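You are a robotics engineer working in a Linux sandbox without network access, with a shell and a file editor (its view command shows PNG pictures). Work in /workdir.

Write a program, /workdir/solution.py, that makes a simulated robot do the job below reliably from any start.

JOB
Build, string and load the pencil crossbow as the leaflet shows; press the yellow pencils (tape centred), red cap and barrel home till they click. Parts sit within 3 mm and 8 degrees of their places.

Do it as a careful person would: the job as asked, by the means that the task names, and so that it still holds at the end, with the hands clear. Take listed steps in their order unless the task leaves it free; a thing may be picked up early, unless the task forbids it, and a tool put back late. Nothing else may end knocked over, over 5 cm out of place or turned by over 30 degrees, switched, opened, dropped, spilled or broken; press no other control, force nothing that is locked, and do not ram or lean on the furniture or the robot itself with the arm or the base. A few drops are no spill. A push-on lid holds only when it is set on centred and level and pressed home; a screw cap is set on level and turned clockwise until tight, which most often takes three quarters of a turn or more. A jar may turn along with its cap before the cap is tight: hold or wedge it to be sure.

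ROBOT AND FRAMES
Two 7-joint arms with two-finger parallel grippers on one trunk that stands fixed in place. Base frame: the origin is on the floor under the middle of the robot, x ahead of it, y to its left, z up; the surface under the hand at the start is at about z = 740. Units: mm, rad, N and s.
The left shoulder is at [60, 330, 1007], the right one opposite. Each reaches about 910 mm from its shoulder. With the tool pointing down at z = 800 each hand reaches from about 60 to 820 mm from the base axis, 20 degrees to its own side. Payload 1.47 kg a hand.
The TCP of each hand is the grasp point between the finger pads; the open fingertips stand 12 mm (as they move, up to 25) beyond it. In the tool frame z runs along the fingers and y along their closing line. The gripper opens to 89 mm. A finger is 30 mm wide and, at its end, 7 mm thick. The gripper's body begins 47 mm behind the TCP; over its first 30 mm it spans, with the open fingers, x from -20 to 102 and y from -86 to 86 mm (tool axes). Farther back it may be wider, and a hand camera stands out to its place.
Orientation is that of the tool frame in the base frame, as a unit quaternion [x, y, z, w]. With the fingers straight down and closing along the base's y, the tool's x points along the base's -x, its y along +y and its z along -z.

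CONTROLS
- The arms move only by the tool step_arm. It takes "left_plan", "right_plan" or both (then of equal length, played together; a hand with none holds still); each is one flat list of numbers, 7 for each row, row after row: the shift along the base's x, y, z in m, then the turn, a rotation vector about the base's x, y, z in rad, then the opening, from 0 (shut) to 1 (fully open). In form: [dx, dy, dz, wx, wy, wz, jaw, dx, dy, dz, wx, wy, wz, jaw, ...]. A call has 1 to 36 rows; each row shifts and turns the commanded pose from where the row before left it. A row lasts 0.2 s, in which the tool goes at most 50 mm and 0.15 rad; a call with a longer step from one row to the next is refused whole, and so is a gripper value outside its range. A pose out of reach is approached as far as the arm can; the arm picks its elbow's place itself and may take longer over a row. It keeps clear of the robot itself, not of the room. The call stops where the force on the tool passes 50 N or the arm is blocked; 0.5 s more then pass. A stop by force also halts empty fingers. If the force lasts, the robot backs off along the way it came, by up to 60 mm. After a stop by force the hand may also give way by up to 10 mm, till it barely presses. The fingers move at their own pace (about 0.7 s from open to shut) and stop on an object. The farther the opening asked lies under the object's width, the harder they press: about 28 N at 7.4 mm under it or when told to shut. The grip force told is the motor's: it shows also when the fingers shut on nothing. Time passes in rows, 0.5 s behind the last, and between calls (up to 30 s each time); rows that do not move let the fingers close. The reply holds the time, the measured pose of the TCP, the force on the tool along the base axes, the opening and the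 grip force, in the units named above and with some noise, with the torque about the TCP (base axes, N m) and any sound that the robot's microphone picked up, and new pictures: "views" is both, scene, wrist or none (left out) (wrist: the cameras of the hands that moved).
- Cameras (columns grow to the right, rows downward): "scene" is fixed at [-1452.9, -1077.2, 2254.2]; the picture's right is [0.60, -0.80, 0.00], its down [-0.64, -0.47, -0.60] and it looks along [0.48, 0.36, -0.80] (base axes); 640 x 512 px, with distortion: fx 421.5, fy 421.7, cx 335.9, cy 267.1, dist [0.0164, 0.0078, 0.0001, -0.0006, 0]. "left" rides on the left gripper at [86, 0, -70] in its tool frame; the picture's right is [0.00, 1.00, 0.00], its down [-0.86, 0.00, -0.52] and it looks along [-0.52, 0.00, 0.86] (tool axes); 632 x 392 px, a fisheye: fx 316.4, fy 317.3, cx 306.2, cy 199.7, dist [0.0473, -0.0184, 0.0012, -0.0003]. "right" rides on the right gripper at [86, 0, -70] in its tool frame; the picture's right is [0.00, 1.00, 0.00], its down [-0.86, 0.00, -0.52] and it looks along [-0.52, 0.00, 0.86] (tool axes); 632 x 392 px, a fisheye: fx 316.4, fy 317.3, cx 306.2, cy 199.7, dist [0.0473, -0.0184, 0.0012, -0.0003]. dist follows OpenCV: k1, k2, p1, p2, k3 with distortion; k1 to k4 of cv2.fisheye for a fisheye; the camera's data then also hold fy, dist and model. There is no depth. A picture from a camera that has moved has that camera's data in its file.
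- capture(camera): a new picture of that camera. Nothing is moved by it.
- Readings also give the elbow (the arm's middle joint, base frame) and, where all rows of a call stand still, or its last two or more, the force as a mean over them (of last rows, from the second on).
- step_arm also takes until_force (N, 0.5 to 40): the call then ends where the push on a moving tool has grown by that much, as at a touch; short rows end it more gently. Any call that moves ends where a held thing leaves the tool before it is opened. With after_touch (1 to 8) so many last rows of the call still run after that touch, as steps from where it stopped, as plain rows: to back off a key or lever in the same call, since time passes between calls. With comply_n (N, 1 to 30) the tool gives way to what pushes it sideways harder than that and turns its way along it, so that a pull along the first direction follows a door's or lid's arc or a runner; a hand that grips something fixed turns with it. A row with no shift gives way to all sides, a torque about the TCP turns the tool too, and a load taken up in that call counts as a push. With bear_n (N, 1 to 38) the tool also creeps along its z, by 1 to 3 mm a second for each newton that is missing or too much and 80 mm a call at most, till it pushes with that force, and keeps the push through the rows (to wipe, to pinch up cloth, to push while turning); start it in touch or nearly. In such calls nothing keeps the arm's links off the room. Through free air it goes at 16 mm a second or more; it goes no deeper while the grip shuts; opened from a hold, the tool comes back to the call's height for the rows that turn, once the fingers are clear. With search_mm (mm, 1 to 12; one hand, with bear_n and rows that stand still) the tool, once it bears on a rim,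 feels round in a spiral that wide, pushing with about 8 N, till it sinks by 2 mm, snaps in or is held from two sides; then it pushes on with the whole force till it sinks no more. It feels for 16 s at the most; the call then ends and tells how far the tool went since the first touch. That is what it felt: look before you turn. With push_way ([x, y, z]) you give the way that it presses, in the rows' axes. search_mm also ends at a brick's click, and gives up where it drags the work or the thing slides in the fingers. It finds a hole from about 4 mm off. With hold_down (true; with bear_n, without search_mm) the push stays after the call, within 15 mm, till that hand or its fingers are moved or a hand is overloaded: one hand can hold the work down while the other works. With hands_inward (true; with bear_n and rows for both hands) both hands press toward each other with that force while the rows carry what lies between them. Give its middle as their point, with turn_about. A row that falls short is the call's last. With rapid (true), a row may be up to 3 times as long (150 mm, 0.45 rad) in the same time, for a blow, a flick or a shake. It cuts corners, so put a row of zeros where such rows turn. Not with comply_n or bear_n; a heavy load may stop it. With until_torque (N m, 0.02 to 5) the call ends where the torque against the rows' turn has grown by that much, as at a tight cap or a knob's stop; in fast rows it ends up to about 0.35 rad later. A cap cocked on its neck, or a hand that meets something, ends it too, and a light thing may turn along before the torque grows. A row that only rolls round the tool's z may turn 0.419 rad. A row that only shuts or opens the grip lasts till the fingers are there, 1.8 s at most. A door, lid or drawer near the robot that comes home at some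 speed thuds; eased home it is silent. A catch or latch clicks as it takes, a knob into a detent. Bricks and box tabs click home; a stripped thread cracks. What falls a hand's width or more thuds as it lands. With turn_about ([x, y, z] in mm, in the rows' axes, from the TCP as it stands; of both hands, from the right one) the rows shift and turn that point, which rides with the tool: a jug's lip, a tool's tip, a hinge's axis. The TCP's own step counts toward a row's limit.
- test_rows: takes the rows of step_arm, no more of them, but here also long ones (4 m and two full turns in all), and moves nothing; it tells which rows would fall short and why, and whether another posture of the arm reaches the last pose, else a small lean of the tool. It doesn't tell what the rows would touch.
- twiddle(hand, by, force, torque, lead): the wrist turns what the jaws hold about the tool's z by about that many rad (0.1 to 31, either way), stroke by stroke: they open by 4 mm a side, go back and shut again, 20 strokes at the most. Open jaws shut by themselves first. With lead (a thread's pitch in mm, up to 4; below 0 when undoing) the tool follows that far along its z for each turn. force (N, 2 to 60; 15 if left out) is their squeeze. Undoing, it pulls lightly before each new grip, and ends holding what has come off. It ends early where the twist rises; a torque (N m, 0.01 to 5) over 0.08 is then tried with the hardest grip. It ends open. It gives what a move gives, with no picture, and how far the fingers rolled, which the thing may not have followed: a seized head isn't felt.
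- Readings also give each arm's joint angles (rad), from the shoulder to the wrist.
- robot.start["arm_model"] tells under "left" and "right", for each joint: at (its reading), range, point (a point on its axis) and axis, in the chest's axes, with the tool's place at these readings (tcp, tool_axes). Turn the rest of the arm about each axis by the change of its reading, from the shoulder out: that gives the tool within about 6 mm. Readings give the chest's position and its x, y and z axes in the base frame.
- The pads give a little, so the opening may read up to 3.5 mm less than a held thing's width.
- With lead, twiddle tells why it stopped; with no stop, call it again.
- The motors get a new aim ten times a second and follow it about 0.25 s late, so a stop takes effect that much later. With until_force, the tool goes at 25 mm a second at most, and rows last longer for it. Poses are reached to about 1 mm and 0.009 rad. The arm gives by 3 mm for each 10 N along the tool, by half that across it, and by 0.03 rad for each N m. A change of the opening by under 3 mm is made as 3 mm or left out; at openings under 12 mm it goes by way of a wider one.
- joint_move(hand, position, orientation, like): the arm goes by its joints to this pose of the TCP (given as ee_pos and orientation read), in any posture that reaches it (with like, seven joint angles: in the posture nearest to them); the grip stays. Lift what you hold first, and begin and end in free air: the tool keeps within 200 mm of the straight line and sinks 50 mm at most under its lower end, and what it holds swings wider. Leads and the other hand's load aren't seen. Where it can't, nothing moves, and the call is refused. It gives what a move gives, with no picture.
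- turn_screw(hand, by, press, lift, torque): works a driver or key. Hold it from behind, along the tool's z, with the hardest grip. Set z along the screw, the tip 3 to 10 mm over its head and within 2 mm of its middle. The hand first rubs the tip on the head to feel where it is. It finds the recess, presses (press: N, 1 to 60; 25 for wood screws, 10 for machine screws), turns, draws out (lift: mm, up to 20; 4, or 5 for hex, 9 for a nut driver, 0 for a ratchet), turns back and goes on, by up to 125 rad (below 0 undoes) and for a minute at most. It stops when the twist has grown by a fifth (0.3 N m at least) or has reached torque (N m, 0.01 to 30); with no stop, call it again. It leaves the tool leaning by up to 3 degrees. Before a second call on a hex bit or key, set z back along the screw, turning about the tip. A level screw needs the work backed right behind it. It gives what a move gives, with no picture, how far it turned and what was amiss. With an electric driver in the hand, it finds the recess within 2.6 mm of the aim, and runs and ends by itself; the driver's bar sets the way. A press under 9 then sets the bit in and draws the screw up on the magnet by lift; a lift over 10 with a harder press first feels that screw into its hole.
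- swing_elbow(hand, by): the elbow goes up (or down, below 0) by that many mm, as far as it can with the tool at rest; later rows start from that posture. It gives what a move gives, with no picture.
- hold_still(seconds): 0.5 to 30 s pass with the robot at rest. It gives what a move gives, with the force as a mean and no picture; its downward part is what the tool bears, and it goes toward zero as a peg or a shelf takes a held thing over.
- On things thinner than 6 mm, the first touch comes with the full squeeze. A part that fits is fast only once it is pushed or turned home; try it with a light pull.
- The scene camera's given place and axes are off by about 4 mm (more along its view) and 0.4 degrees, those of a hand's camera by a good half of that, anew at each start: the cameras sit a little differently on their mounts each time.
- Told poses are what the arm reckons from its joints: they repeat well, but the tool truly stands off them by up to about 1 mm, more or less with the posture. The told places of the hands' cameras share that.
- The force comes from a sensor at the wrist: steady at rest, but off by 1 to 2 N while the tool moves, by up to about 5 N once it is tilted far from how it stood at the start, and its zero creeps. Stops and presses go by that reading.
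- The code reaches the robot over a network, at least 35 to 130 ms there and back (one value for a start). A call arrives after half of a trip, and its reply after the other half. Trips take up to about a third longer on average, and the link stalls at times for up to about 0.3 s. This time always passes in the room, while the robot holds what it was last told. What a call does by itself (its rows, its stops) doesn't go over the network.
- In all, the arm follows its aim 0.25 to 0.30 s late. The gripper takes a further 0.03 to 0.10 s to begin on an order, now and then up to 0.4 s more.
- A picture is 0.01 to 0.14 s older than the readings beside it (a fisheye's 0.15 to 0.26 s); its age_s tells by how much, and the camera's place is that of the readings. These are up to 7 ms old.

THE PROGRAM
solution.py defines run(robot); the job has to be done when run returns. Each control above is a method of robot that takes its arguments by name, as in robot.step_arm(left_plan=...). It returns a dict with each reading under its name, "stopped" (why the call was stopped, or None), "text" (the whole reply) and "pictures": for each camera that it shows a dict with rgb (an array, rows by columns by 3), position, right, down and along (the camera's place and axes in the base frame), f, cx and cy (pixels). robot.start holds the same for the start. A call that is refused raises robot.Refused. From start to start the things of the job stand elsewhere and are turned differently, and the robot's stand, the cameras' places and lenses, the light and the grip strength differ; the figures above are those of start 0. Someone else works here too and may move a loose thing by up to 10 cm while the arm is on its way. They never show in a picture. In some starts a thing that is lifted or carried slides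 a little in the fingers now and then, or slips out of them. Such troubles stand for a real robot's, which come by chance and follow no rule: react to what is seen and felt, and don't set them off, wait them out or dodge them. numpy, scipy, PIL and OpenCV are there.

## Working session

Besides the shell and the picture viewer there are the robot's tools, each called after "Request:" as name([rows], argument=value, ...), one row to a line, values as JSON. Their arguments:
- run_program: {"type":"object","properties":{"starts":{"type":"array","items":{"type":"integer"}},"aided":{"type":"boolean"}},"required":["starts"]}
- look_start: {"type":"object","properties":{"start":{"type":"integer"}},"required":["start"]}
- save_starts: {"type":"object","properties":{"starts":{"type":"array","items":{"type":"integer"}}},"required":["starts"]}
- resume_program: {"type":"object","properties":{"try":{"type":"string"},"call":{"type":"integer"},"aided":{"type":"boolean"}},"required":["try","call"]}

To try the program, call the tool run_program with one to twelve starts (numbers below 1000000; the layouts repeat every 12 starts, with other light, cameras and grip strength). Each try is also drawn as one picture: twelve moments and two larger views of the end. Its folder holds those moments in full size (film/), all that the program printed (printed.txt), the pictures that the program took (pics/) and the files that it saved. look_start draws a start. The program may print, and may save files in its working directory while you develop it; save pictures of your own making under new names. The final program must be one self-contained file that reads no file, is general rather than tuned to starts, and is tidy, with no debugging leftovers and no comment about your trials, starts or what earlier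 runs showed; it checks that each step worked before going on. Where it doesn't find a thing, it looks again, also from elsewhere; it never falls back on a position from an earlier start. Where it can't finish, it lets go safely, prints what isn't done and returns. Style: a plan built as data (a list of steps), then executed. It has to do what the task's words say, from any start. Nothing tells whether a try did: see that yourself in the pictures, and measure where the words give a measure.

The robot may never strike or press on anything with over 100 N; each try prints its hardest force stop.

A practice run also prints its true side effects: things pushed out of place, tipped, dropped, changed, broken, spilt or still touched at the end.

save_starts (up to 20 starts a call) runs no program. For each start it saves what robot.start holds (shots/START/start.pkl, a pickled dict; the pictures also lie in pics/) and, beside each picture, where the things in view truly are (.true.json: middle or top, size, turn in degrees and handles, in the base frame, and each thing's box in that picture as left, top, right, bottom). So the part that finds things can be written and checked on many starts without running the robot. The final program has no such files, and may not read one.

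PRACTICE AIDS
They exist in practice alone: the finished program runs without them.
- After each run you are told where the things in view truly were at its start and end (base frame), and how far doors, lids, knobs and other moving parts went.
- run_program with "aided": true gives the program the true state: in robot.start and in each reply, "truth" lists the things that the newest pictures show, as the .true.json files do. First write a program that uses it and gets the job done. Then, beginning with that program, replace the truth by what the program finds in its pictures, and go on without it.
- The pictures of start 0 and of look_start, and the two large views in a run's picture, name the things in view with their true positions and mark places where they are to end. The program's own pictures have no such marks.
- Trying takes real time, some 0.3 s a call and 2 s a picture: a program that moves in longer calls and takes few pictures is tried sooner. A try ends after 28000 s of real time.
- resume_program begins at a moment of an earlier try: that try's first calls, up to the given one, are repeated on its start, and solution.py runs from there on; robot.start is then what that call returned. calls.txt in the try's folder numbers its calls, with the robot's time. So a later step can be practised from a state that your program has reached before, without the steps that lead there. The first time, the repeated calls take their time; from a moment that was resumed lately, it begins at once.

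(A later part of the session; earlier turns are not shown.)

```bash
cd /workdir && cat src/e_*.py src/f_*.py
```

```text
# ---------------------------------------------------------------- moving the arms

FULL_OPENING = 89.0
SHOULDER = {"left": np.array([60.0, 330.0, 1007.0]), "right": np.array([60.0, -330.0, 1007.0])}
PARK = {hand: shift(245, 540 * side, 1060) @ turn(EZ, 180 + 40 * side) @ DOWN for hand, side in zip(HANDS, (1, -1))}
WRIST, REACH = 247.0, 730.0


def stance(T):
    """A tool pose as place, lean from the vertical (a rotation vector) and yaw."""
    axis = np.cross(-EZ, T[:3, 2])
    lean = unit(axis) * np.arctan2(np.linalg.norm(axis), -T[2, 2])
    return np.r_[T[:3, 3], lean, heading(-rotation(-lean) @ T[:3, 0])]


def from_stance(s):
    return pose(rotation(s[3:6]), s[:3]) @ turn(EZ, s[6]) @ DOWN


def leaning(yaw, toward, degrees):
    """A tool orientation whose fingers point some degrees off the vertical, toward a heading."""
    return turn(EZ, toward) @ turn(EY, -degrees) @ turn(EZ, yaw - toward) @ DOWN


def between(stances, mm, rad):
    """Poses along straight legs through the stances, no farther apart than the given steps."""
    poses = []
    for a, b in zip(stances, stances[1:]):
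        d = b - a
        turning = np.hypot(np.linalg.norm(d[3:6]), np.radians(d[6]) * (1 + 0.3 * np.linalg.norm(a[3:6] + b[3:6])))
        count = int(np.ceil(max(np.linalg.norm(d[:3]) / mm, turning / rad, 1e-3)))
        poses += [from_stance(a + d * (k + 1) / count) for k in range(count)]
    return poses


class Chain:
    """An arm's joints, for choosing postures with the elbow up and room left in every joint."""

    def __init__(self, start, hand):
        self.hand, model = hand, start["arm_model"][hand]
        chest = pose(np.array(start["chest axes"], float).T, start["chest position"])
        self.at, self.range = np.array(model["at"]), np.array(model["range"])
        self.points, self.axes = apply(chest, model["point"]), unit(np.array(model["axis"]) @ chest[:3, :3].T)
        self.tool = chest @ pose(Rotation.from_matrix(np.array(model["tool_axes"]).T).as_matrix(), model["tcp"])

    def forward(self, joints):
        """The tool's pose, and the joints' points and axes."""
        T, points, axes = np.eye(4), [], []
        for point, axis, change in zip(self.points, self.axes, joints - self.at):
            points.append(apply(T, point))
            axes.append(T[:3, :3] @ axis)
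            R = rotation(axis * change)
            T = T @ pose(R, point - R @ point)
        return T @ self.tool, np.array(points), np.array(axes)

    def links(self, joints):
        """Points along the arm from the elbow to the hand."""
        T, points, _ = self.forward(joints)
        line = [points[3], points[5], apply(T, [0, 0, -WRIST]), points[6]]
        return np.vstack([np.linspace(a, b, 10) for a, b in zip(line, line[1:])])

    def posture(self, target):
        """Elbow-up joint angles for a tool pose, or None where it lies at or beyond the arm's limits."""
        offset = apply(target, [0, 0, -WRIST]) - SHOULDER[self.hand]
        if np.linalg.norm(offset) > REACH:
            return None
        side = -1 if self.hand == "left" else 1
        joints, free = np.array([side * np.radians(heading(offset)), 0.2, 0, 2, 0, 1, 0]), [0, 1, 3, 4, 5, 6]
        for _ in range(30):
            T, points, axes = self.forward(joints)
            miss = twist_between(T, target) * [1, 1, 1, 300, 300, 300]
            if np.linalg.norm(miss) < 0.5:
                joints[6] = np.radians(wrap(np.degrees(joints[6])))
                spare = np.ptp(self.range, axis=1) / 2 - np.abs(joints - self.range.mean(1))
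                return joints if joints[3] > 0.3 and abs(joints[5]) > 0.2 and spare.min() > 0.15 else None
            J = np.hstack([np.cross(axes, T[:3, 3] - points), 300 * axes])[free].T
            step = np.linalg.solve(J.T @ J + 30 * np.eye(6), J.T @ miss)
            joints[free] += step / max(1, np.abs(step).max() / 0.5)
        return None


class Arm:
    """One arm with its gripper and camera. Poses are the tool's true ones, as far as they are known."""

    def __init__(self, rig, hand):
        self.rig, self.hand = rig, hand
        self.mount = Mount(self.reading(), rig.robot.start["pictures"][hand])
        self.chain = Chain(rig.robot.start, hand)
        self.jaw = FULL_OPENING
        self.load, self.width = None, 0.0

    def read(self, name):
        return np.array(self.rig.reply[f"{self.hand}_{name}"], float)

    def reading(self):
        return pose(Rotation.from_quat(self.read("orientation")).as_matrix(), self.read("ee_pos"))

    def tool(self):
        return self.mount.true_tool(self.reading())

    def opening(self):
        return float(self.read("opening"))

    def force(self):
        return self.read("contact_force")

    def joints(self):
        return self.read("joint angles")

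    def bearing(self, point):
        return heading(point - SHOULDER[self.hand])

    def stances(self, targets):
        """The stances from here through the targets, each yaw taken the way that the last joint can go."""
        side = 1 if self.hand == "left" else -1
        path = [stance(self.tool())]
        middle = path[0][6] - self.bearing(path[0][:3]) - side * np.degrees(self.joints()[6])
        for T in targets:
            s = stance(T)
            centre = middle + self.bearing(s[:3])
            short = path[-1][6] + wrap(s[6] - path[-1][6])
            s[6] = short if abs(short - path[-1][6]) < 12 or abs(short - centre) < 180 else centre + wrap(s[6] - centre)
            path.append(s)
        return path

    def row(self, twist):
        return np.r_[twist[:3] / 1000, twist[3:], self.jaw / FULL_OPENING]

    def rows(self, poses):
        return [self.row(twist_between(a, b)) for a, b in zip([self.tool()] + poses, poses)]

    def still(self, count):
        return [self.row(np.zeros(6))] * count

    def plan(self, rows):
        return {self.hand + "_plan": [float(x) for row in rows for x in row]}

    def reaches(self, targets):
        """Whether the arm can go through all the targets from where it is."""
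        rows = self.rows(between(self.stances(targets), 150, 0.45))
        try:
            return "every row is in reach" in self.rig.robot.test_rows(**self.plan(rows[:36]))["text"]
        except self.rig.robot.Refused:
            return False

    def play(self, rows, **options):
        """Sends rows. Gives the reason why they were stopped, if they were."""
        for k in range(0, len(rows), 36):
            self.rig.take(self.rig.robot.step_arm(**self.plan(rows[k:k + 36]), **options))
            if self.rig.reply["stopped"]:
                break
        return self.rig.reply["stopped"]

    def move(self, *targets, mm=45.0, rad=0.135, rest=0, **options):
        return self.play(self.rows(between(self.stances(targets), mm, rad)) + self.still(rest), **options)

    def swing(self, T, joints):
        """Goes to a pose in free air by the joints. Tells whether it got there."""
        told = self.mount.reading_for(T)
        try:
            self.rig.take(self.rig.robot.joint_move(
                hand=self.hand, position=told[:3, 3].tolist(), like=joints.tolist(),
                orientation=Rotation.from_matrix(told[:3, :3]).as_quat().tolist()))
        except self.rig.robot.Refused as refusal:
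            log("   refused", refusal)
            return False
        return self.at(T)

    def at(self, T):
        distance, degrees = apart(self.tool(), T)
        return distance < 6 and degrees < 4

    def settle(self, target, within=0.25):
        """Creeps up to a nearby pose until the readings agree with it."""
        for _ in range(4):
            if max(apart(self.tool(), target)) < within:
                break
            self.move(target, mm=10, rest=1)

    def lift(self, by, **options):
        return self.move(raised(self.tool(), by), mm=15, **options)

    def feel(self):
        self.play(self.still(3))
        return self.force()

    def set_jaw(self, opening):
        if opening != self.jaw:
            self.jaw = opening
            self.play(self.still(2))

    def look(self):
        picture = self.rig.robot.capture(camera=self.hand)["pictures"][self.hand]
        return View(self.hand, self.mount, picture, self.read("ee_pos"), self.opening())


class Rig:
    """The robot, its last readings and the clicks that it has heard."""

    def __init__(self, robot):
        self.robot, self.reply, self.clicks = robot, robot.start, 0
        self.arms = {hand: Arm(self, hand) for hand in HANDS}

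    def take(self, reply):
        self.reply = reply
        self.clicks += any(word in str(reply.get("heard")) for word in ("snap", "click"))

    def other(self, arm):
        return self.arms["left" if arm.hand == "right" else "right"]
# ---------------------------------------------------------------- knowing the table, and getting about over it

# x, y, z and yaw of the hands' views of the whole table
SURVEY = {"left": [(330, 400, 990, 36), (560, 400, 1045, 32), (560, 130, 1045, 2), (330, 130, 990, 0)],
          "right": [(330, -340, 990, -26), (560, -340, 1045, -25), (560, -100, 1045, 0), (330, -80, 990, 0)]}
# Views of one point: turn and lean of the hand, then the point's polar angle, side angle and distance from the camera
CALIBRATION = [(0, 0, 20, 0, 200), (0, 25, 25, 0, 170), (55, 0, 30, 20, 150), (115, 0, 35, -15, 150), (175, 0, 35, 10, 150)]
CLOSE_UP = [(0, 0, 18, -28, 165), (0, 0, 18, 28, 165), (0, 0, 40, 0, 165)]
ROD_VIEWS = [(0, 0, 24, -22, 195), (0, 0, 24, 22, 195)]
CHECK_VIEWS = [(0, 0, 22, -25, 160), (0, 0, 22, 25, 160)]
SEARCH_ORDER = ("saddle", "cap", "tip", "yellow", "green", "barrel", "dart", "peg", "band")
SLIDING = (5, 5, 0.01, 1e-4, 1e-4, 0.04)


def around(point, reach):
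    return point[0] - reach, point[0] + reach, point[1] - reach, point[1] + reach


def lifted(hand, T, z):
    """A tool pose brought up to a height, and in toward the shoulder as far as the arm's reach asks."""
    T = raised(T, max(z - T[2, 3], 0))
    wrist = apply(T, [0, 0, -WRIST]) - SHOULDER[hand]
    excess = np.linalg.norm(wrist[:2]) - np.sqrt(max((REACH - 8) ** 2 - wrist[2] ** 2, 0))
    return shift(*-unit(wrist[:2]) * max(excess, 0)) @ T


class Cell:
    """What is known of the things on the table: the furniture, the loose parts and those that are built in."""

    def __init__(self, robot, kinds):
        self.rig = Rig(robot)
        self.arms = self.rig.arms
        self.kinds = kinds
        self.furniture, self.built, self.loose = {}, {}, []
        self.decoys, self.spoilt = [], []
        self.surveys = self.misses = self.attempt = self.clicks = 0
        self.holder = self.combed = None

    def bodies(self, without=()):
        return [b for b in [*self.furniture.values(), *self.built.values(), *self.loose] if b not in without]

    def jig(self):
        return self.furniture["jig"].T

    def move_furniture(self, kind, T):
        log("      moved", kind, rel(self.furniture[kind].T, T))
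        for part in self.built.values() if kind == "jig" else ():
            part.T = T @ inverse(self.jig()) @ part.T
        self.furniture[kind].T = T

    # ------------------------------------------------------------ free room

    def room(self, arm, T, opening, limit=12.0, load=None, without=(), alone=False):
        """How far the hand at a pose, with its load, is from all else, up to a limit. Alone, it has no other hand to mind."""
        obstacles, other = self.bodies(without), self.rig.other(arm)
        if not alone:
            obstacles += [Body(shape, other.tool()) for shape in hand_shapes(other.opening())]
        for mover in [Body(shape, T) for shape in hand_shapes(opening)] + ([Body(load.shape, T @ load.T)] if load else []):
            limit = clearance(mover, obstacles, limit)
            if limit < 0:
                break
        return limit

    def free(self, arm, poses, margin):
        """Whether the hand can go through poses, keeping as much of a margin as it has at their ends."""
        def room(T):
            return self.room(arm, T, arm.opening(), margin, arm.load)

        least = min(room(arm.tool()), max(room(poses[-1]), 1.0)) - 1
        return all(room(T) > least for T in poses)

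    # ------------------------------------------------------------ travel

    def follow(self, arm, path, margin=14, **pace):
        """Goes along straight legs, if they are free and in reach. Tells whether it got to their end."""
        if not self.free(arm, between(arm.stances(path), 12, 0.1), margin) or not arm.reaches(path):
            return False
        arm.move(*path, rest=2, **pace)
        self.check_load(arm)
        return arm.at(path[-1])

    def glide(self, arm, target):
        here = arm.tool()
        near = apart(here, target)[0] < 200
        low = max(here[2, 3], target[2, 3], TABLE + 80)
        paths = [[lifted(arm.hand, here, z), lifted(arm.hand, target, z), target] for z in low + np.array([0, 20, 40, 70, 110])]
        return any(self.follow(arm, path) for path in [[target]] * bool(near) + paths)

    def swing(self, arm, target):
        for z in TABLE + np.array([140, 210, 290]):
            start, end = lifted(arm.hand, arm.tool(), z), lifted(arm.hand, target, z)
            joints = arm.chain.posture(end)
            if joints is None:
                continue
            if not arm.at(start):
                arm.move(start)
                self.check_load(arm)
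            if self.free(arm, [arm.chain.forward(q)[0] for q in np.linspace(arm.joints(), joints, 40)], 25):
                arrived = arm.swing(end, joints)
                self.check_load(arm)
                if arrived:
                    return self.follow(arm, [target])
        return False

    def travel(self, arm, target, opening=None):
        """Takes a hand through free air to a pose: by the joints where it is far, but low down with a load."""
        other = self.rig.other(arm)
        if self.holder is None and target is not PARK[arm.hand]:
            self.park(other)
        if opening is not None and opening < arm.jaw and self.room(arm, arm.tool(), opening) > 3:
            arm.set_jaw(opening)
        distance, degrees = apart(arm.tool(), target)
        ways = [self.glide, self.swing] if arm.load or distance < 250 and degrees < 45 else [self.swing, self.glide]
        if not any(way(arm, target) for way in ways):
            log("   no direct way", stance(arm.tool()), stance(target))
            if not self.swing(arm, PARK[arm.hand]) or not any(way(arm, target) for way in ways):
                raise Failure(f"the {arm.hand} hand found no way to its aim")
        if opening is not None:
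            arm.set_jaw(opening)

    def park(self, arm):
        if not arm.at(PARK[arm.hand]):
            self.travel(arm, PARK[arm.hand])

    def check_load(self, arm):
        """Where the load has left the fingers, notes where to look for it."""
        if arm.load and arm.opening() < 0.5 * arm.width:
            part, arm.load = Part(arm.load.kind, arm.tool() @ arm.load.T), None
            part.T = raised(part.T, TABLE + 15 - part.middle()[2])
            self.loose.append(part)
            raise Failure(f"the {part.kind} slipped out of the fingers")

    # ------------------------------------------------------------ looking

    def viewpoint(self, arm, point, yaw, lean, polar, side, distance):
        """A tool pose that is free and in reach, from which the camera sees a point as nearly as it can the way asked."""
        ray = unit([-np.sin(np.radians(polar)), np.tan(np.radians(side)), np.cos(np.radians(polar))])
        for farther, more in sorted(itertools.product((0, 20, 45), (0, 10, 20, 30)), key=sum):
            R = leaning(yaw, arm.bearing(point), lean + more)
            T = shift(*point - apply(R, arm.mount.place()[:3, 3] + (distance + farther) * ray)) @ R
            if self.room(arm, T, FULL_OPENING, 16) > 15 and arm.chain.posture(T) is not None:
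                return T
        return None

    def inspect(self, arm, point, wishes, yaws=None):
        """Pictures of a point. After a miss they are taken from another side."""
        if self.holder is None:
            self.park(self.rig.other(arm))
        side = 1 if arm.hand == "left" else -1
        if yaws is None:
            yaws = [arm.bearing(point) + 180 + a for a in np.roll([0, 110, -110, 55, -55, 150, -150], -self.misses)]
            if np.linalg.norm(arm.tool()[:3, 3] - point) < 150 and self.misses % 2 == 0:
                yaws.insert(0, stance(arm.tool())[6])
        choices = ([self.viewpoint(arm, point, yaw + side * wish[0], *wish[1:]) for wish in wishes] for yaw in yaws)
        best = []
        for poses in choices:
            best = max(best, [T for T in poses if T is not None], key=len)
            if len(best) == len(wishes):
                break
        if not best:
            raise Failure("a place can't be seen from anywhere")
        views = []
        for T in best:
            self.travel(arm, T, FULL_OPENING)
            views.append(arm.look())
        return views

    def refit(self, kind, views, screens=(), reach=3):
        """Finds a piece of furniture again near where it was. Tells whether it was there."""
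        known = self.furniture[kind]
        body, screens = Part(kind, known.T, SLIDING), self.bodies([known]) + list(screens)
        align(body, views, grid(reach, reach, 0), screens, most=400)
        fit([body], views, (4, 3, 2, 1.5), screens)
        log("      refit", kind, round(body.score, 2), round(body.support))
        if body.score > 0.42 and body.support > 80:
            self.move_furniture(kind, body.T)
            return True
        return False

    def survey(self, keep=None):
        """Looks over the whole table, and finds the furniture and all parts that aren't built in, but for one that is kept."""
        views = []
        for hand, places in SURVEY.items():
            for x, y, z, yaw in places:
                self.travel(self.arms[hand], shift(x, y, z) @ turn(EZ, yaw) @ DOWN, FULL_OPENING)
                views.append(self.arms[hand].look())
            learn_wood(views[-len(places):])
        self.loose = [keep] if keep else []
        for kind in BOARDS + ("leaflet",):
            if kind not in self.furniture:
                self.furniture[kind] = find_furniture(kind, views, self.bodies())
                log("   furniture", kind, self.furniture[kind].middle(), round(heading(self.furniture[kind].T[:3, 0]), 1), round(self.furniture[kind].score, 2))
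            elif kind in BOARDS and not self.refit(kind, views, reach=8):
                self.move_furniture(kind, find_furniture(kind, views, [b for b in self.furniture.values() if b.kind != kind]).T)
        if not self.surveys:
            self.calibrate()
            for kind in BOARDS[1:]:
                self.refit(kind, views)
        self.spot_parts(views)
        self.surveys += 1

    def calibrate(self):
        point, views = apply(self.jig(), [-10, 0, 55]), []
        for hand, side in (("right", -1), ("left", 1)):
            arm = self.arms[hand]
            views += self.inspect(arm, point, CALIBRATION, [arm.bearing(point) + side * a for a in (30, 50, 75)])
        jig = calibrate(Part("jig", self.jig(), ON_TABLE), views)
        log("   calibrated", round(jig.score, 2), [arm.mount.error for arm in self.arms.values()])
        if not jig.convincing():
            self.furniture = {}
            raise Failure("the jig was not made out")
        self.move_furniture("jig", jig.T)

    def spot_parts(self, views):
        """Looks first where the parts are laid out; later surveys go farther afield and to other heights."""
        for kind in SEARCH_ORDER:
            boards, margins = (("rack",), (0, 0, 0, 0)) if kind in RODS else (BOARDS, (-15, 200, -130, 60))
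            corners = np.vstack([apply(self.furniture[board].T, SHAPES[board].corners) for board in boards])
            area = AREA if self.surveys else np.c_[corners.min(0), corners.max(0)][:2].ravel() + margins
            usual = 25 if kind in RODS else 17
            heights = (usual, 5, 33, 45, 57, 69) if self.surveys else (usual,)
            for _ in range(self.kinds.count(kind) - sum(part.kind == kind for part in self.bodies())):
                known = self.bodies() + [d for d in self.decoys if d.kind == kind][-3:]
                spots = sight(kind, views, area, known, heights, {"peg": 5, "barrel": 3}.get(kind, 1))
                part = identify(kind, spots, views, self.bodies(), False)
                self.loose += [part] if part else []

    def make_out(self, guess, views, reach):
        """The part at or near a guess in close pictures, or None."""
        known, spot = self.bodies([guess]) + [arm.load for arm in self.arms.values() if arm.load], guess.spot()
        spots = sight(guess.kind, views, around(spot[:3, 3], reach), known, range(5, 76, 7))
        if guess.colour in HUES and guess.kind not in RODS:
            spots = [focused(sighted, guess.colour, views) for sighted in spots]
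        if guess.colour == "rough" and not (spots and apart(spots[0], spot)[0] < 5):
            spots.append(spot)
        part = identify(guess.kind, spots, views, known, True)
        return fit([part], views, (2, 1.5), known) if part and part.convincing() else None

    def study(self, guess, arm):
        """Takes a close look at a loose part, and at those next to it. Gives the part as it truly lies, or None."""
        for _ in range(3):
            views = self.inspect(arm, guess.middle(), ROD_VIEWS if guess.kind in RODS else CLOSE_UP)
            for kind in BOARDS:
                if gap(guess, self.furniture[kind], 40) < 40:
                    self.refit(kind, views)
            part = self.make_out(guess, views, 18) or self.make_out(guess, views, 140)
            self.loose.remove(guess)
            if part is None:
                self.decoys.append(guess)
                self.misses += 1
                return None
            self.loose.append(part)
            if np.linalg.norm(part.middle() - guess.middle()) < 30:
                break
            guess = part
        for other in self.loose:
            if other is not part and gap(part, other, 26) < 26:
                seen = self.make_out(other, views, 12) or other
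                other.T, other.score = seen.T, seen.score
        log("   studied", part.kind, part.middle(), "tilt", round(angle(part.T[:3, 2], EZ), 1), "yaw", round(heading(part.T[:3, 0]), 1), round(part.score, 2), TRUTH(part))
        return part

    def locate(self, kind, hands, near, besides=None):
        """A loose part of a kind, freshly studied: the one nearest to a point."""
        for _ in range(7):
            guesses = [part for part in self.loose if part.kind == kind and part is not besides]
            if not guesses:
                self.survey(besides)
                continue
            guess = min(guesses, key=lambda part: np.linalg.norm(part.middle() - near))
            part = self.study(guess, self.handiest(guess.middle(), hands))
            if part:
                return part
        raise Failure(f"no {kind} was found")

    def handiest(self, point, hands=HANDS):
        """The arm that reaches a point best, those named being preferred."""
        return self.arms[min(HANDS, key=lambda h: np.linalg.norm((point - SHOULDER[h])[:2]) - 250 * (h in hands))]
```

```bash
cd /workdir && cat src/g_*.py
```

```text
# ---------------------------------------------------------------- choosing a grip

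# Pairs of faces to grip by: their middle, the axis across them, their distance and their half sizes.
# A part is built in only by the pairs that close along its y.
FACES = {
    "saddle": [((0, 0, 9.75), 1, 28, (14, 0, 9.75))],
    "cap": [((0, 0, 4.6), 1, 34.2, (17.1, 0, 4.6)), ((19.05, 0, 7.55), 0, 72.3, (0, 7.4, 3))],
    "band": [((0, 0, 0), 1, 21.8, (7.1, 0, 6.1)), ((0, 0, 0), 0, 14.2, (0, 10.9, 6.1))],
    "peg": [((0, 0, 0), 1, 21.7, (12.8, 0, 6.1)), ((-8.25, 0, 12.25), 0, 71.9, (0, 4.65, 8.5))],
    "tip": [((0, 0, 0), 1, 23, (11.5, 0, 6.7)), ((0, 0, 0), 0, 23, (0, 11.5, 6.7)), ((5, 0, 0), 2, 13.4, (6, 11.5, 0))],
    "yellow": [((x, 0, 0), 1, 8, (12, 0, 1.5)) for x in (-72, 72, -75, 75, -58, 58, 0)],
    "green": [((x, 0, 0), 1, 8, (12, 0, 1.5)) for x in (15, 8, 22, -50, -72)],
    "barrel": [((x, 0, 0), 1, 8, (12, 0, 1.5)) for x in (0, 3, 25)],
    "dart": [((-19, 0, 0), 1, 3, (12, 0, 1))],
}
MOST_LEAN = 62
APPROACH = 35.0
RELEASE = 6.0
SQUASH = {"tip": 0.35}  # the share of its width by which a part may give in a grip

Grip = collections.namedtuple("Grip", "tool width cost")
# The poses that a part has to be held in, the last being where it is let go, from at most `drop` above it.
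Seat = collections.namedtuple("Seat", "poses hands drop cost")
Choice = collections.namedtuple("Choice", "cost arm part T grip opening seat drop")


@functools.lru_cache(None)
def grips(kind, final):
    """Tool poses in a part's frame. They cost more the less of the faces the pads cover."""
    found = []
    depths = (5, 4, 3, 2.3) if kind in RODS else (7, 5.5, 4, 2.5, 1, -0.5, -2, -4)
    sides = (0,) if kind in RODS + ("saddle",) else (0, 3, -3, 6, -6, 10, -10)
    for rank, (centre, axis, width, half) in enumerate(FACES[kind]):
        if final and axis != 1:
            continue
        y, end = np.eye(3)[axis], fingertip(width)
        face = centre + np.unique(grid(1, 1, 1, step=0.25) * half, axis=0)
        for sign, pitch in itertools.product((1, -1), np.arange(0, 360, 7.5)):
            z = apply(turn(y, pitch), EX if axis == 2 else -EZ)
            base = pose(np.c_[np.cross(sign * y, z), sign * y, z], centre)
            local = apply(inverse(base), face)
            for depth, side in itertools.product(depths, sides):
                covered = np.mean((np.abs(local[:, 0] - side) < 14.2) & (local[:, 2] < depth - 1.2))
                if covered > 0.3:
                    cost = 2.5 * (1 - covered) + 0.04 * abs(side) + 0.1 * rank + 0.1 * (5 - depth) * (kind in RODS)
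                    found.append(Grip(base @ shift(side, 0, depth - end), width, cost))
    return found


def release_opening(width):
    return max(width + RELEASE, 14.0)


def effort(hand, tools, drop=0.0):
    """How awkward each of many tool poses is for a hand, and how far its last joint is turned in them."""
    lean = np.degrees(np.arccos(np.clip(-tools[:, 2, 2], -1, 1)))
    wrist = tools[:, :3, 3] - WRIST * tools[:, :3, 2] - SHOULDER[hand]
    stretch, roll = np.linalg.norm(wrist, axis=1), wrap(heading(tools[:, :3, 0].T) - heading(wrist.T))
    cost = (lean / 25) ** 2 + (np.maximum(stretch - 660, 0) / 55) ** 2 + ramp(np.abs(roll), 145, 165)
    lowest = (tools[:, 2, :3] @ palm(30).corners.T).min(1) + tools[:, 2, 3] + drop
    return np.where((lean > MOST_LEAN) | (stretch > REACH) | (lowest < TABLE), np.inf, cost), roll


def choose(cell, part, seats, options, symmetries=None, usable=lambda index: True):
    """The best hand and grip with which to take a part and bring it to one of the seats, or None."""
    tools, widths, costs = (np.array(column) for column in zip(*options))
    poses = [part.T @ S for S in symmetries or SYMMETRIES[part.kind]]
    ranked = []
    for h, hand in enumerate(HANDS):
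        for p, T in enumerate(poses):
            taking, roll = effort(hand, T @ tools)
            for failed in cell.spoilt:
                taking += 2 * (np.abs((T @ tools - failed)[:, :3] * [30, 30, 30, 1]).max((1, 2)) < 4)
            index = np.flatnonzero(taking < np.inf)
            for s, seat in enumerate(seats):
                if hand in seat.hands:
                    placing, last_roll = effort(hand, seat.poses[-1] @ tools[index], seat.drop)
                    turning = np.abs(last_roll - roll[index]) / (120 if part.kind == "tip" else 400)
                    total = costs[index] + taking[index] + 1.5 * placing + turning + seat.cost
                    ranked.append(np.c_[total, np.tile([h, p, s], (len(index), 1)), index][total < np.inf])
    ranked = np.vstack(ranked + [np.zeros((0, 5))])

    @functools.lru_cache(None)
    def take(h, p, g):
        """The further cost of the opening and the room at the part, and that opening."""
        arm, T = cell.arms[HANDS[h]], poses[p] @ tools[g]
        best = None
        for extra, play in ((0, 11), (0.3, 7), (0.8, 4.5)):
            opening = min(max(widths[g] + play, 14), FULL_OPENING)
            room = cell.room(arm, T, opening, 3, alone=True)
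            if room > 1 and all(cell.room(arm, T @ shift(z=-back), opening, 3, alone=True) > 1 for back in (12, 24, APPROACH)):
                best = min(best or (np.inf,), (extra + 0.3 * (3 - room), opening))
            if room >= 3:
                break
        if best and cell.room(arm, T, widths[g], 3, without=[part], alone=True) > (2 if part.kind in RODS else 0):
            if all(arm.chain.posture(U) is not None for U in (T, T @ shift(z=-APPROACH))):
                return best
        return None

    @functools.lru_cache(None)
    def put(h, s, g):
        """The further cost of the drop and the room at the seat, and that drop."""
        arm, held = cell.arms[HANDS[h]], [T @ tools[g] for T in seats[s].poses]
        for drop in np.arange(0, seats[s].drop + 0.1):
            room = 3
            for T in held[::-1]:
                room = cell.room(arm, raised(T, drop), release_opening(widths[g]), room, without=[part], alone=True) if room > 0 else room
            if room > (0.3 if drop else 1):
                if all(arm.chain.posture(T) is not None for T in held + [raised(held[0], 30)]):
                    return 0.25 * drop + 0.3 * (3 - room) * (drop == 0), drop
                break
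        return None

    best = None
    for cost, *indices in ranked[np.argsort(ranked[:, 0])]:
        if best and cost > best.cost - 0.05 or put.cache_info().currsize > 2500:
            break
        h, p, s, g = map(int, indices)
        if take(h, p, g) and put(h, s, g):
            cost += take(h, p, g)[0] + put(h, s, g)[0]
            if (best is None or cost < best.cost) and usable(s):
                best = Choice(cost, cell.arms[HANDS[h]], part, poses[p], options[g], take(h, p, g)[1], seats[s], put(h, s, g)[1])
    log("   choose", part.kind, len(options), len(ranked), take.cache_info().currsize, put.cache_info().currsize, DESCRIBE(best))
    return best


# ---------------------------------------------------------------- taking and letting go

def last_look(cell, arm, part, T):
    """How far sideways a part lies from the pose at which it is about to be gripped."""
    view, screens = arm.look(), cell.bodies([part])
    seen, rod = Part(part.kind, T, (1, 1, 1, 0.003, 0.003, 0.003)), part.kind in RODS
    align(seen, [view], apply(pose(T[:3, :3]), grid(0, 4, 0)) if rod else grid(4, 4, 0), screens, most=None)
    for _ in range(2):
        fit([seen], [view], (3, 2, 1.5), screens, settle=False)
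        ray = seen.middle() - view.eye()
        seen.T = shift(*ray * (T - seen.T)[2, 3] / ray[2]) @ seen.T
    offset = (seen.T - T)[:3, 3]
    log("   last look", rel(T, seen.T), round(seen.score, 2), round(part.score, 2))
    if seen.score < 0.5 * part.score or np.linalg.norm(offset) > 5:
        raise Failure(f"the {part.kind} is not where it was")
    return offset - rod * T[:3, 0] * (offset @ T[:3, 0])


def pick(cell, choice, lift=30):
    """Grips a part, after a last look at it, and lifts it."""
    arm, part, grip = choice.arm, choice.part, choice.grip
    cell.travel(arm, choice.T @ grip.tool @ shift(z=-APPROACH), choice.opening)
    target = shift(*last_look(cell, arm, part, choice.T)) @ choice.T @ grip.tool
    if not arm.move(target @ shift(z=-9), mm=5, until_force=3):
        arm.move(target, mm=1.5, until_force=3, rest=1)
    short = inverse(target) @ arm.tool()
    if short[2, 3] > -2.2:
        arm.settle(target @ shift(z=min(short[2, 3], 0) * bool(arm.rig.reply["stopped"])), 0.35)
        arm.set_jaw(0)
    log("   picked", rel(target, arm.tool()), "opening", arm.opening(), "width", grip.width, "force", arm.force())
    play = min(2.5, grip.width / 2)
    if arm.jaw or not -max(play, SQUASH.get(part.kind, 0) * grip.width) < arm.opening() - grip.width < play:
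        cell.spoilt.append(target)
        arm.set_jaw(choice.opening)
        arm.move(target @ shift(z=-APPROACH), mm=10)
        raise Failure(f"the fingers did not get hold of the {part.kind}")
    miss = (inverse(arm.tool()) @ target)[:3, 3]
    arm.load, arm.width = Part(part.kind, shift(miss[0], 0, miss[2]) @ inverse(grip.tool), hand=arm.hand), grip.width
    cell.loose.remove(part)
    if lift:
        start = arm.tool()
        stopped = arm.move(raised(start, 12), mm=3, until_force=6)
        cell.check_load(arm)
        if stopped and arm.tool()[2, 3] < start[2, 3] + 8:
            arm.move(start, mm=3)
            let_go(cell, arm)
            raise Failure(f"the {part.kind} is stuck")
        arm.lift(lift - 12)
        cell.check_load(arm)


def let_go(cell, arm):
    """Opens the fingers a little and draws them up. Gives the part, where it was left."""
    cell.check_load(arm)
    part, arm.load = Part(arm.load.kind, arm.tool() @ arm.load.T), None
    cell.loose.append(part)
    arm.set_jaw(release_opening(arm.width))
    arm.lift(APPROACH)
    return part


def holding(arm, T):
    """The tool pose that puts the load at a pose."""
    return T @ inverse(arm.load.T)


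def sight_load(cell, arm):
    """Finds the jig, and how the load sits in the fingers, in one picture. Gives that view."""
    view, load = arm.look(), arm.load
    if not cell.refit("jig", [view], [load]) and not cell.refit("jig", [view], [load], reach=12):
        raise Failure("the jig is not where it was")
    steady = Part(load.kind, load.T, (0.8, 0.15, 0.25, 0.002, 0.004, 0.002), arm.hand)
    if load.kind not in RODS:
        align(steady, [view], grid(2, 0, 0, step=0.25), most=None)
    fit([steady], [view], (3, 2, 1.5), settle=False)
    pivot, slid = shift(z=fingertip(arm.width) - 5), []
    for pitch in (0, 5, -5, 11, -11, 18, -18, 26, -26):
        slid.append(Part(load.kind, pivot @ turn(EY, pitch) @ inverse(pivot) @ load.T, (3, 0.15, 1.5, 0.002, 0.05, 0.002), arm.hand))
        slid[-1].agreement = align(slid[-1], [view], grid(10, 0, 8) + [0, 0, 3], most=None)
    slid = [fit([part], [view], (4, 3, 2, 1.5), settle=False) for part in sorted(slid, key=lambda part: -part.agreement)[:3]]
    slid = max(slid, key=lambda part: part.score)
    log("   in hand", rel(load.T, steady.T), round(steady.score, 2), "slid", rel(load.T, slid.T), round(slid.score, 2), TRUTH(Part(load.kind, arm.tool() @ steady.T)))
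    best = slid if slid.score > steady.score + 0.15 else steady
    if best.score < 0.9 * LEAST_SCORE["peg" if load.kind in RODS else load.kind]:
        raise Failure(f"the {load.kind} does not sit in the fingers as it should")
    arm.load = best
    return view


def lower(cell, arm, T, below=1.0):
    """Sets the load down gently at a pose, or on whatever it meets before."""
    target = holding(arm, T)
    arm.settle(raised(target, 7))
    arm.move(raised(target, -below), mm=1, until_force=2)
    log("   lowered", rel(T, arm.tool() @ arm.load.T), arm.rig.reply["stopped"] and "touch")
    cell.check_load(arm)


# ---------------------------------------------------------------- setting a part down to take it anew

def free_places(cell, part):
    """Two places on the tray with room around them, the better first."""
    tray = cell.furniture["tray"]
    places = apply(tray.T, grid(60, 90, 0, step=15) + [0, 0, BOARD])
    things = [apply(b.T, b.shape.skin) for b in cell.loose if b is not part]
    things = np.vstack(things + [apply(tray.T, np.vstack(tray.shape.pieces[1:]))])
    room = np.linalg.norm(places[:, None, :2] - things[:, :2], axis=2).min(1)
    stretch = np.linalg.norm(places[:, None, :2] - [s[:2] for s in SHOULDER.values()], axis=2).max(1)
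    places = places[np.argsort(0.1 * stretch - np.minimum(room, 80))]
    return [places[0], next(place for place in places if np.linalg.norm(place - places[0]) > 70)]


def resting_on(kind, R, place):
    """The pose of a part that touches a level top, with its middle over a place."""
    R = pose(R[:3, :3])
    return shift(*place - np.r_[apply(R, SHAPES[kind].centre)[:2], apply(R, SHAPES[kind].corners)[:, 2].min()]) @ R


def staging_seats(cell, part):
    """Seats from which a part could be taken better: upright, about to fall upright, or at least nearer to upright."""
    tilt = min(angle(part.T[:3, :3] @ S[:3, 2], EZ) for S in SYMMETRIES[part.kind])
    stands = [(np.eye(4), 0)] + [(turn(axis, a), 1 + (a / 14) ** 2) for axis in (EX, EY) for a in (-27, -14, 14, 27) if tilt > 40]
    stands += [(R, 25) for R in resting_attitudes(part.kind) if 40 < angle(R[:3, 2], EZ) < tilt - 30 and part.kind not in RODS]
    seats = []
    for (rank, place), (R, cost), yaw in itertools.product(enumerate(free_places(cell, part)), stands, range(0, 360, 30)):
        T = resting_on(part.kind, turn(EZ, yaw) @ R, place)
        if clearance(Part(part.kind, raised(T, 4)), cell.bodies([part]), 3) >= 3:
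            seats.append(Seat([T], HANDS, 0, cost + 0.3 * rank))
    return seats


def set_down(cell, arm, T):
    cell.travel(arm, holding(arm, raised(T, 20)))
    lower(cell, arm, T, 3)
    return let_go(cell, arm)


def restage(cell, part, seat):
    """Moves a part to where it can be taken for its seat."""
    @functools.lru_cache(None)
    def leads_on(index):
        T = seats[index].poses[0]
        if seats[index].cost > 20:
            return True
        foot = np.r_[apply(T, part.shape.centre)[:2], Part(part.kind, T).heights()[0]]
        staged = Part(part.kind, resting_on(part.kind, turn(EZ, heading(T[:3, 0])), foot))
        cell.loose[cell.loose.index(part)] = staged
        onward = choose(cell, staged, [seat], grips(part.kind, True))
        cell.loose[cell.loose.index(staged)] = part
        return onward is not None and onward.cost < 5

    seats = staging_seats(cell, part)
    choice = choose(cell, part, seats, grips(part.kind, False), usable=leads_on)
    if choice is None:
        cell.misses += 1
        raise Failure(f"the {part.kind} can't be gripped as it lies")
    pick(cell, choice)
    return set_down(cell, choice.arm, choice.seat.poses[0])


def fetch(cell, part, seat):
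    """Takes a loose part with a grip that suits its seat, setting it down on the way if need be."""
    for attempt in range(5):
        choice = choose(cell, part, [seat], grips(part.kind, True))
        if choice and (choice.cost < 6 + 2 * attempt or part.kind == "tip"):
            pick(cell, choice)
            return choice
        if part.kind == "tip":
            break
        part = cell.locate(part.kind, seat.hands, restage(cell, part, seat).middle())
    raise Failure(f"no grip on the {part.kind} suits its seat")


# ---------------------------------------------------------------- the tips and their string
#
# A string that is pinched against a tip's side ends up wound round the bow. So a tip is only taken for building in
# where it stands with the string running straight out between the fingers.

RING = np.array([-5.45, 0, 18.8])
STRING = 150.0  # from ring to ring when it is straight but not stretched
HANG = 170.0  # from the ring of a held tip down to the foot of the one that hangs from it
LANDING, WAITING = (-78, -58, JIG_TOP), (-105, -58, JIG_TOP)  # where the second tip stands on the jig, at first and turned


def twin(cell, part):
    other = next((other for other in cell.bodies([part]) if other.kind == "tip"), None)
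    if other is None:
        raise Failure("the other tip was not found")
    return other


def upright(part):
    return angle(part.T[:3, 2], EZ) < 20


def ring_at(R, point):
    """The pose of a tip whose ring is at a point."""
    return pose(R[:3, :3], point - R[:3, :3] @ RING)


def string_way(part, other):
    """The heading of the straight line to the other tip, counted from a tip's mouth."""
    return heading(apply(inverse(part.T) @ other.T, RING) - RING)


def arc(centre, bearings, slope, length):
    """Points round a centre, from bearing to bearing, at a slope above it."""
    legs = [np.linspace(a, a + wrap(b - a), 2 + int(abs(wrap(b - a)) / 25)) for a, b in zip(bearings, bearings[1:])]
    return [centre + apply(turn(EZ, b) @ turn(EY, -slope), [length, 0, 0]) for b in np.concatenate(legs)]


def carry_slowly(cell, arm, poses):
    """Carries the load through poses along straight legs, so that the string is led."""
    path = [lifted(arm.hand, holding(arm, T), 0) for T in poses[:-1]] + [holding(arm, poses[-1])]
    if not cell.follow(arm, path, 4, mm=14, rad=0.09):
        turned = lifted(arm.hand, pose(path[0][:3, :3], arm.tool()[:3, 3]), arm.tool()[2, 3] + 20)
        joints = arm.chain.posture(turned)
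        if joints is None or not arm.swing(turned, joints) or not cell.follow(arm, path, 2, mm=14, rad=0.09):
            raise Failure("the string can't be led that way")


def lead(cell, arm, bearings, slope, T):
    """Leads the held tip round the mounted one to a pose, facing it, with the string straight and above the work."""
    anchor = apply(twin(cell, arm.load).T, RING)
    bearings = [heading(apply(arm.tool() @ arm.load.T, RING) - anchor)] + [heading(cell.jig()[:3, 0]) + b for b in bearings]
    carry_slowly(cell, arm, [ring_at(turn(EZ, heading(anchor - p)), p) for p in arc(anchor, bearings, slope, STRING - 3)] + [T])


def stand_twin(cell, arm, R, place):
    """Lets the loose tip hang from the held one, which rights it and frees its string, and stands it on a place."""
    other, held = twin(cell, arm.load), arm.tool() @ arm.load.T
    ring, high = apply(other.T, RING), TABLE + 95 + HANG
    rising = [np.r_[apply(held, RING)[:2], max(ring[2] + 75, held[2, 3] + 25)], ring + 120 * EZ, np.r_[ring[:2], high]]
    rising += 20 * unit((place - ring) * [1, 1, 0])
    above = lifted(arm.hand, holding(arm, ring_at(R, np.r_[place[:2], high])), 0) @ arm.load.T
    carry_slowly(cell, arm, [ring_at(held, point) for point in rising] + [above])
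    other.T = ring_at(np.eye(4), place + 25.5 * EZ)
    arm.play(arm.still(12))
    arm.move(holding(arm, ring_at(R, place + (HANG - 25) * EZ)), mm=6, rest=2)
    cell.check_load(arm)
    return other


def comb(cell, arm):
    """Stands the loose tip on the tray, and lays the held one down behind its shut end."""
    R, place = arm.tool() @ arm.load.T, apply(cell.furniture["tray"].T, [0, 0, BOARD])
    other, yaw, views = stand_twin(cell, arm, R, place), stance(arm.tool())[6], []
    for bearings in ((yaw - 60, yaw - 60), (yaw - 60, yaw + 60)):
        carry_slowly(cell, arm, [ring_at(R, point) for point in arc(apply(other.T, RING), bearings, 62, 120)])
        views.append(arm.look())
    found = cell.make_out(other, views, 45) or other
    log("   stood", found.middle() - place, round(angle(found.T[:3, 2], EZ)), round(heading(found.T[:3, 0])), round(found.score, 2), TRUTH(found))
    other.T, behind = found.T, heading(found.T[:3, 0]) + 172
    ring = apply(other.T, RING)
    T = resting_on("tip", R, np.r_[arc(ring, (behind, behind), 0, 95)[0][:2], place[2]])
    points = arc(ring, (yaw + 60, behind), 62, 125) + arc(ring, (behind, behind), 35, 122)
    carry_slowly(cell, arm, [ring_at(R, point) for point in points] + [raised(T, 20)])
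    lower(cell, arm, T, 3)
    let_go(cell, arm)
    cell.combed = other.middle()


def waiting_pose(cell, part):
    """The second tip's pose on the jig, facing the mounted one."""
    place = apply(cell.jig(), WAITING)
    return resting_on("tip", turn(EZ, heading(apply(twin(cell, part).T, RING) - place)), place)


def set_waiting(cell, arm):
    """Stands the second tip on the jig, having drawn the string off the shut end of the first."""
    T = waiting_pose(cell, arm.load)
    lead(cell, arm, (190, 166), 30, raised(T, 15))
    lower(cell, arm, T, 3)
    cell.combed = let_go(cell, arm).middle()


def take_by_pin(cell, part, other):
    """Takes an upright tip so that it can be turned with its string passing under the fingertips."""
    grasp = shift(RING[0], 0, 14) @ turn(EZ, string_way(part, other))
    leans = [(0, 0)] + [(toward, 10) for toward in range(0, 360, 60)]
    options = [Grip(grasp @ leaning(yaw, *lean) @ shift(z=-fingertip(6)), 6.2, abs(np.sin(np.radians(yaw))))
               for yaw in range(0, 360, 15) for lean in leans]
    choice = choose(cell, part, [Seat([waiting_pose(cell, part)], HANDS, 0, 0)], options)
    if choice:
        pick(cell, choice, 55)
    return choice and choice.arm


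def take_anyhow(cell, parts):
    """Takes whichever of the loose tips is the easier to hold over the tray as it lies."""
    place = apply(cell.furniture["tray"].T, [0, 0, BOARD + 25])
    choices = [choose(cell, part, [Seat([resting_on("tip", part.T, place)], HANDS, 0, 0)], grips("tip", False)) for part in parts]
    choice = min(filter(None, choices), key=lambda c: c.cost, default=None)
    if choice is None:
        cell.misses += 1
        raise Failure("neither tip can be gripped as it lies")
    pick(cell, choice)
    return choice.arm
```

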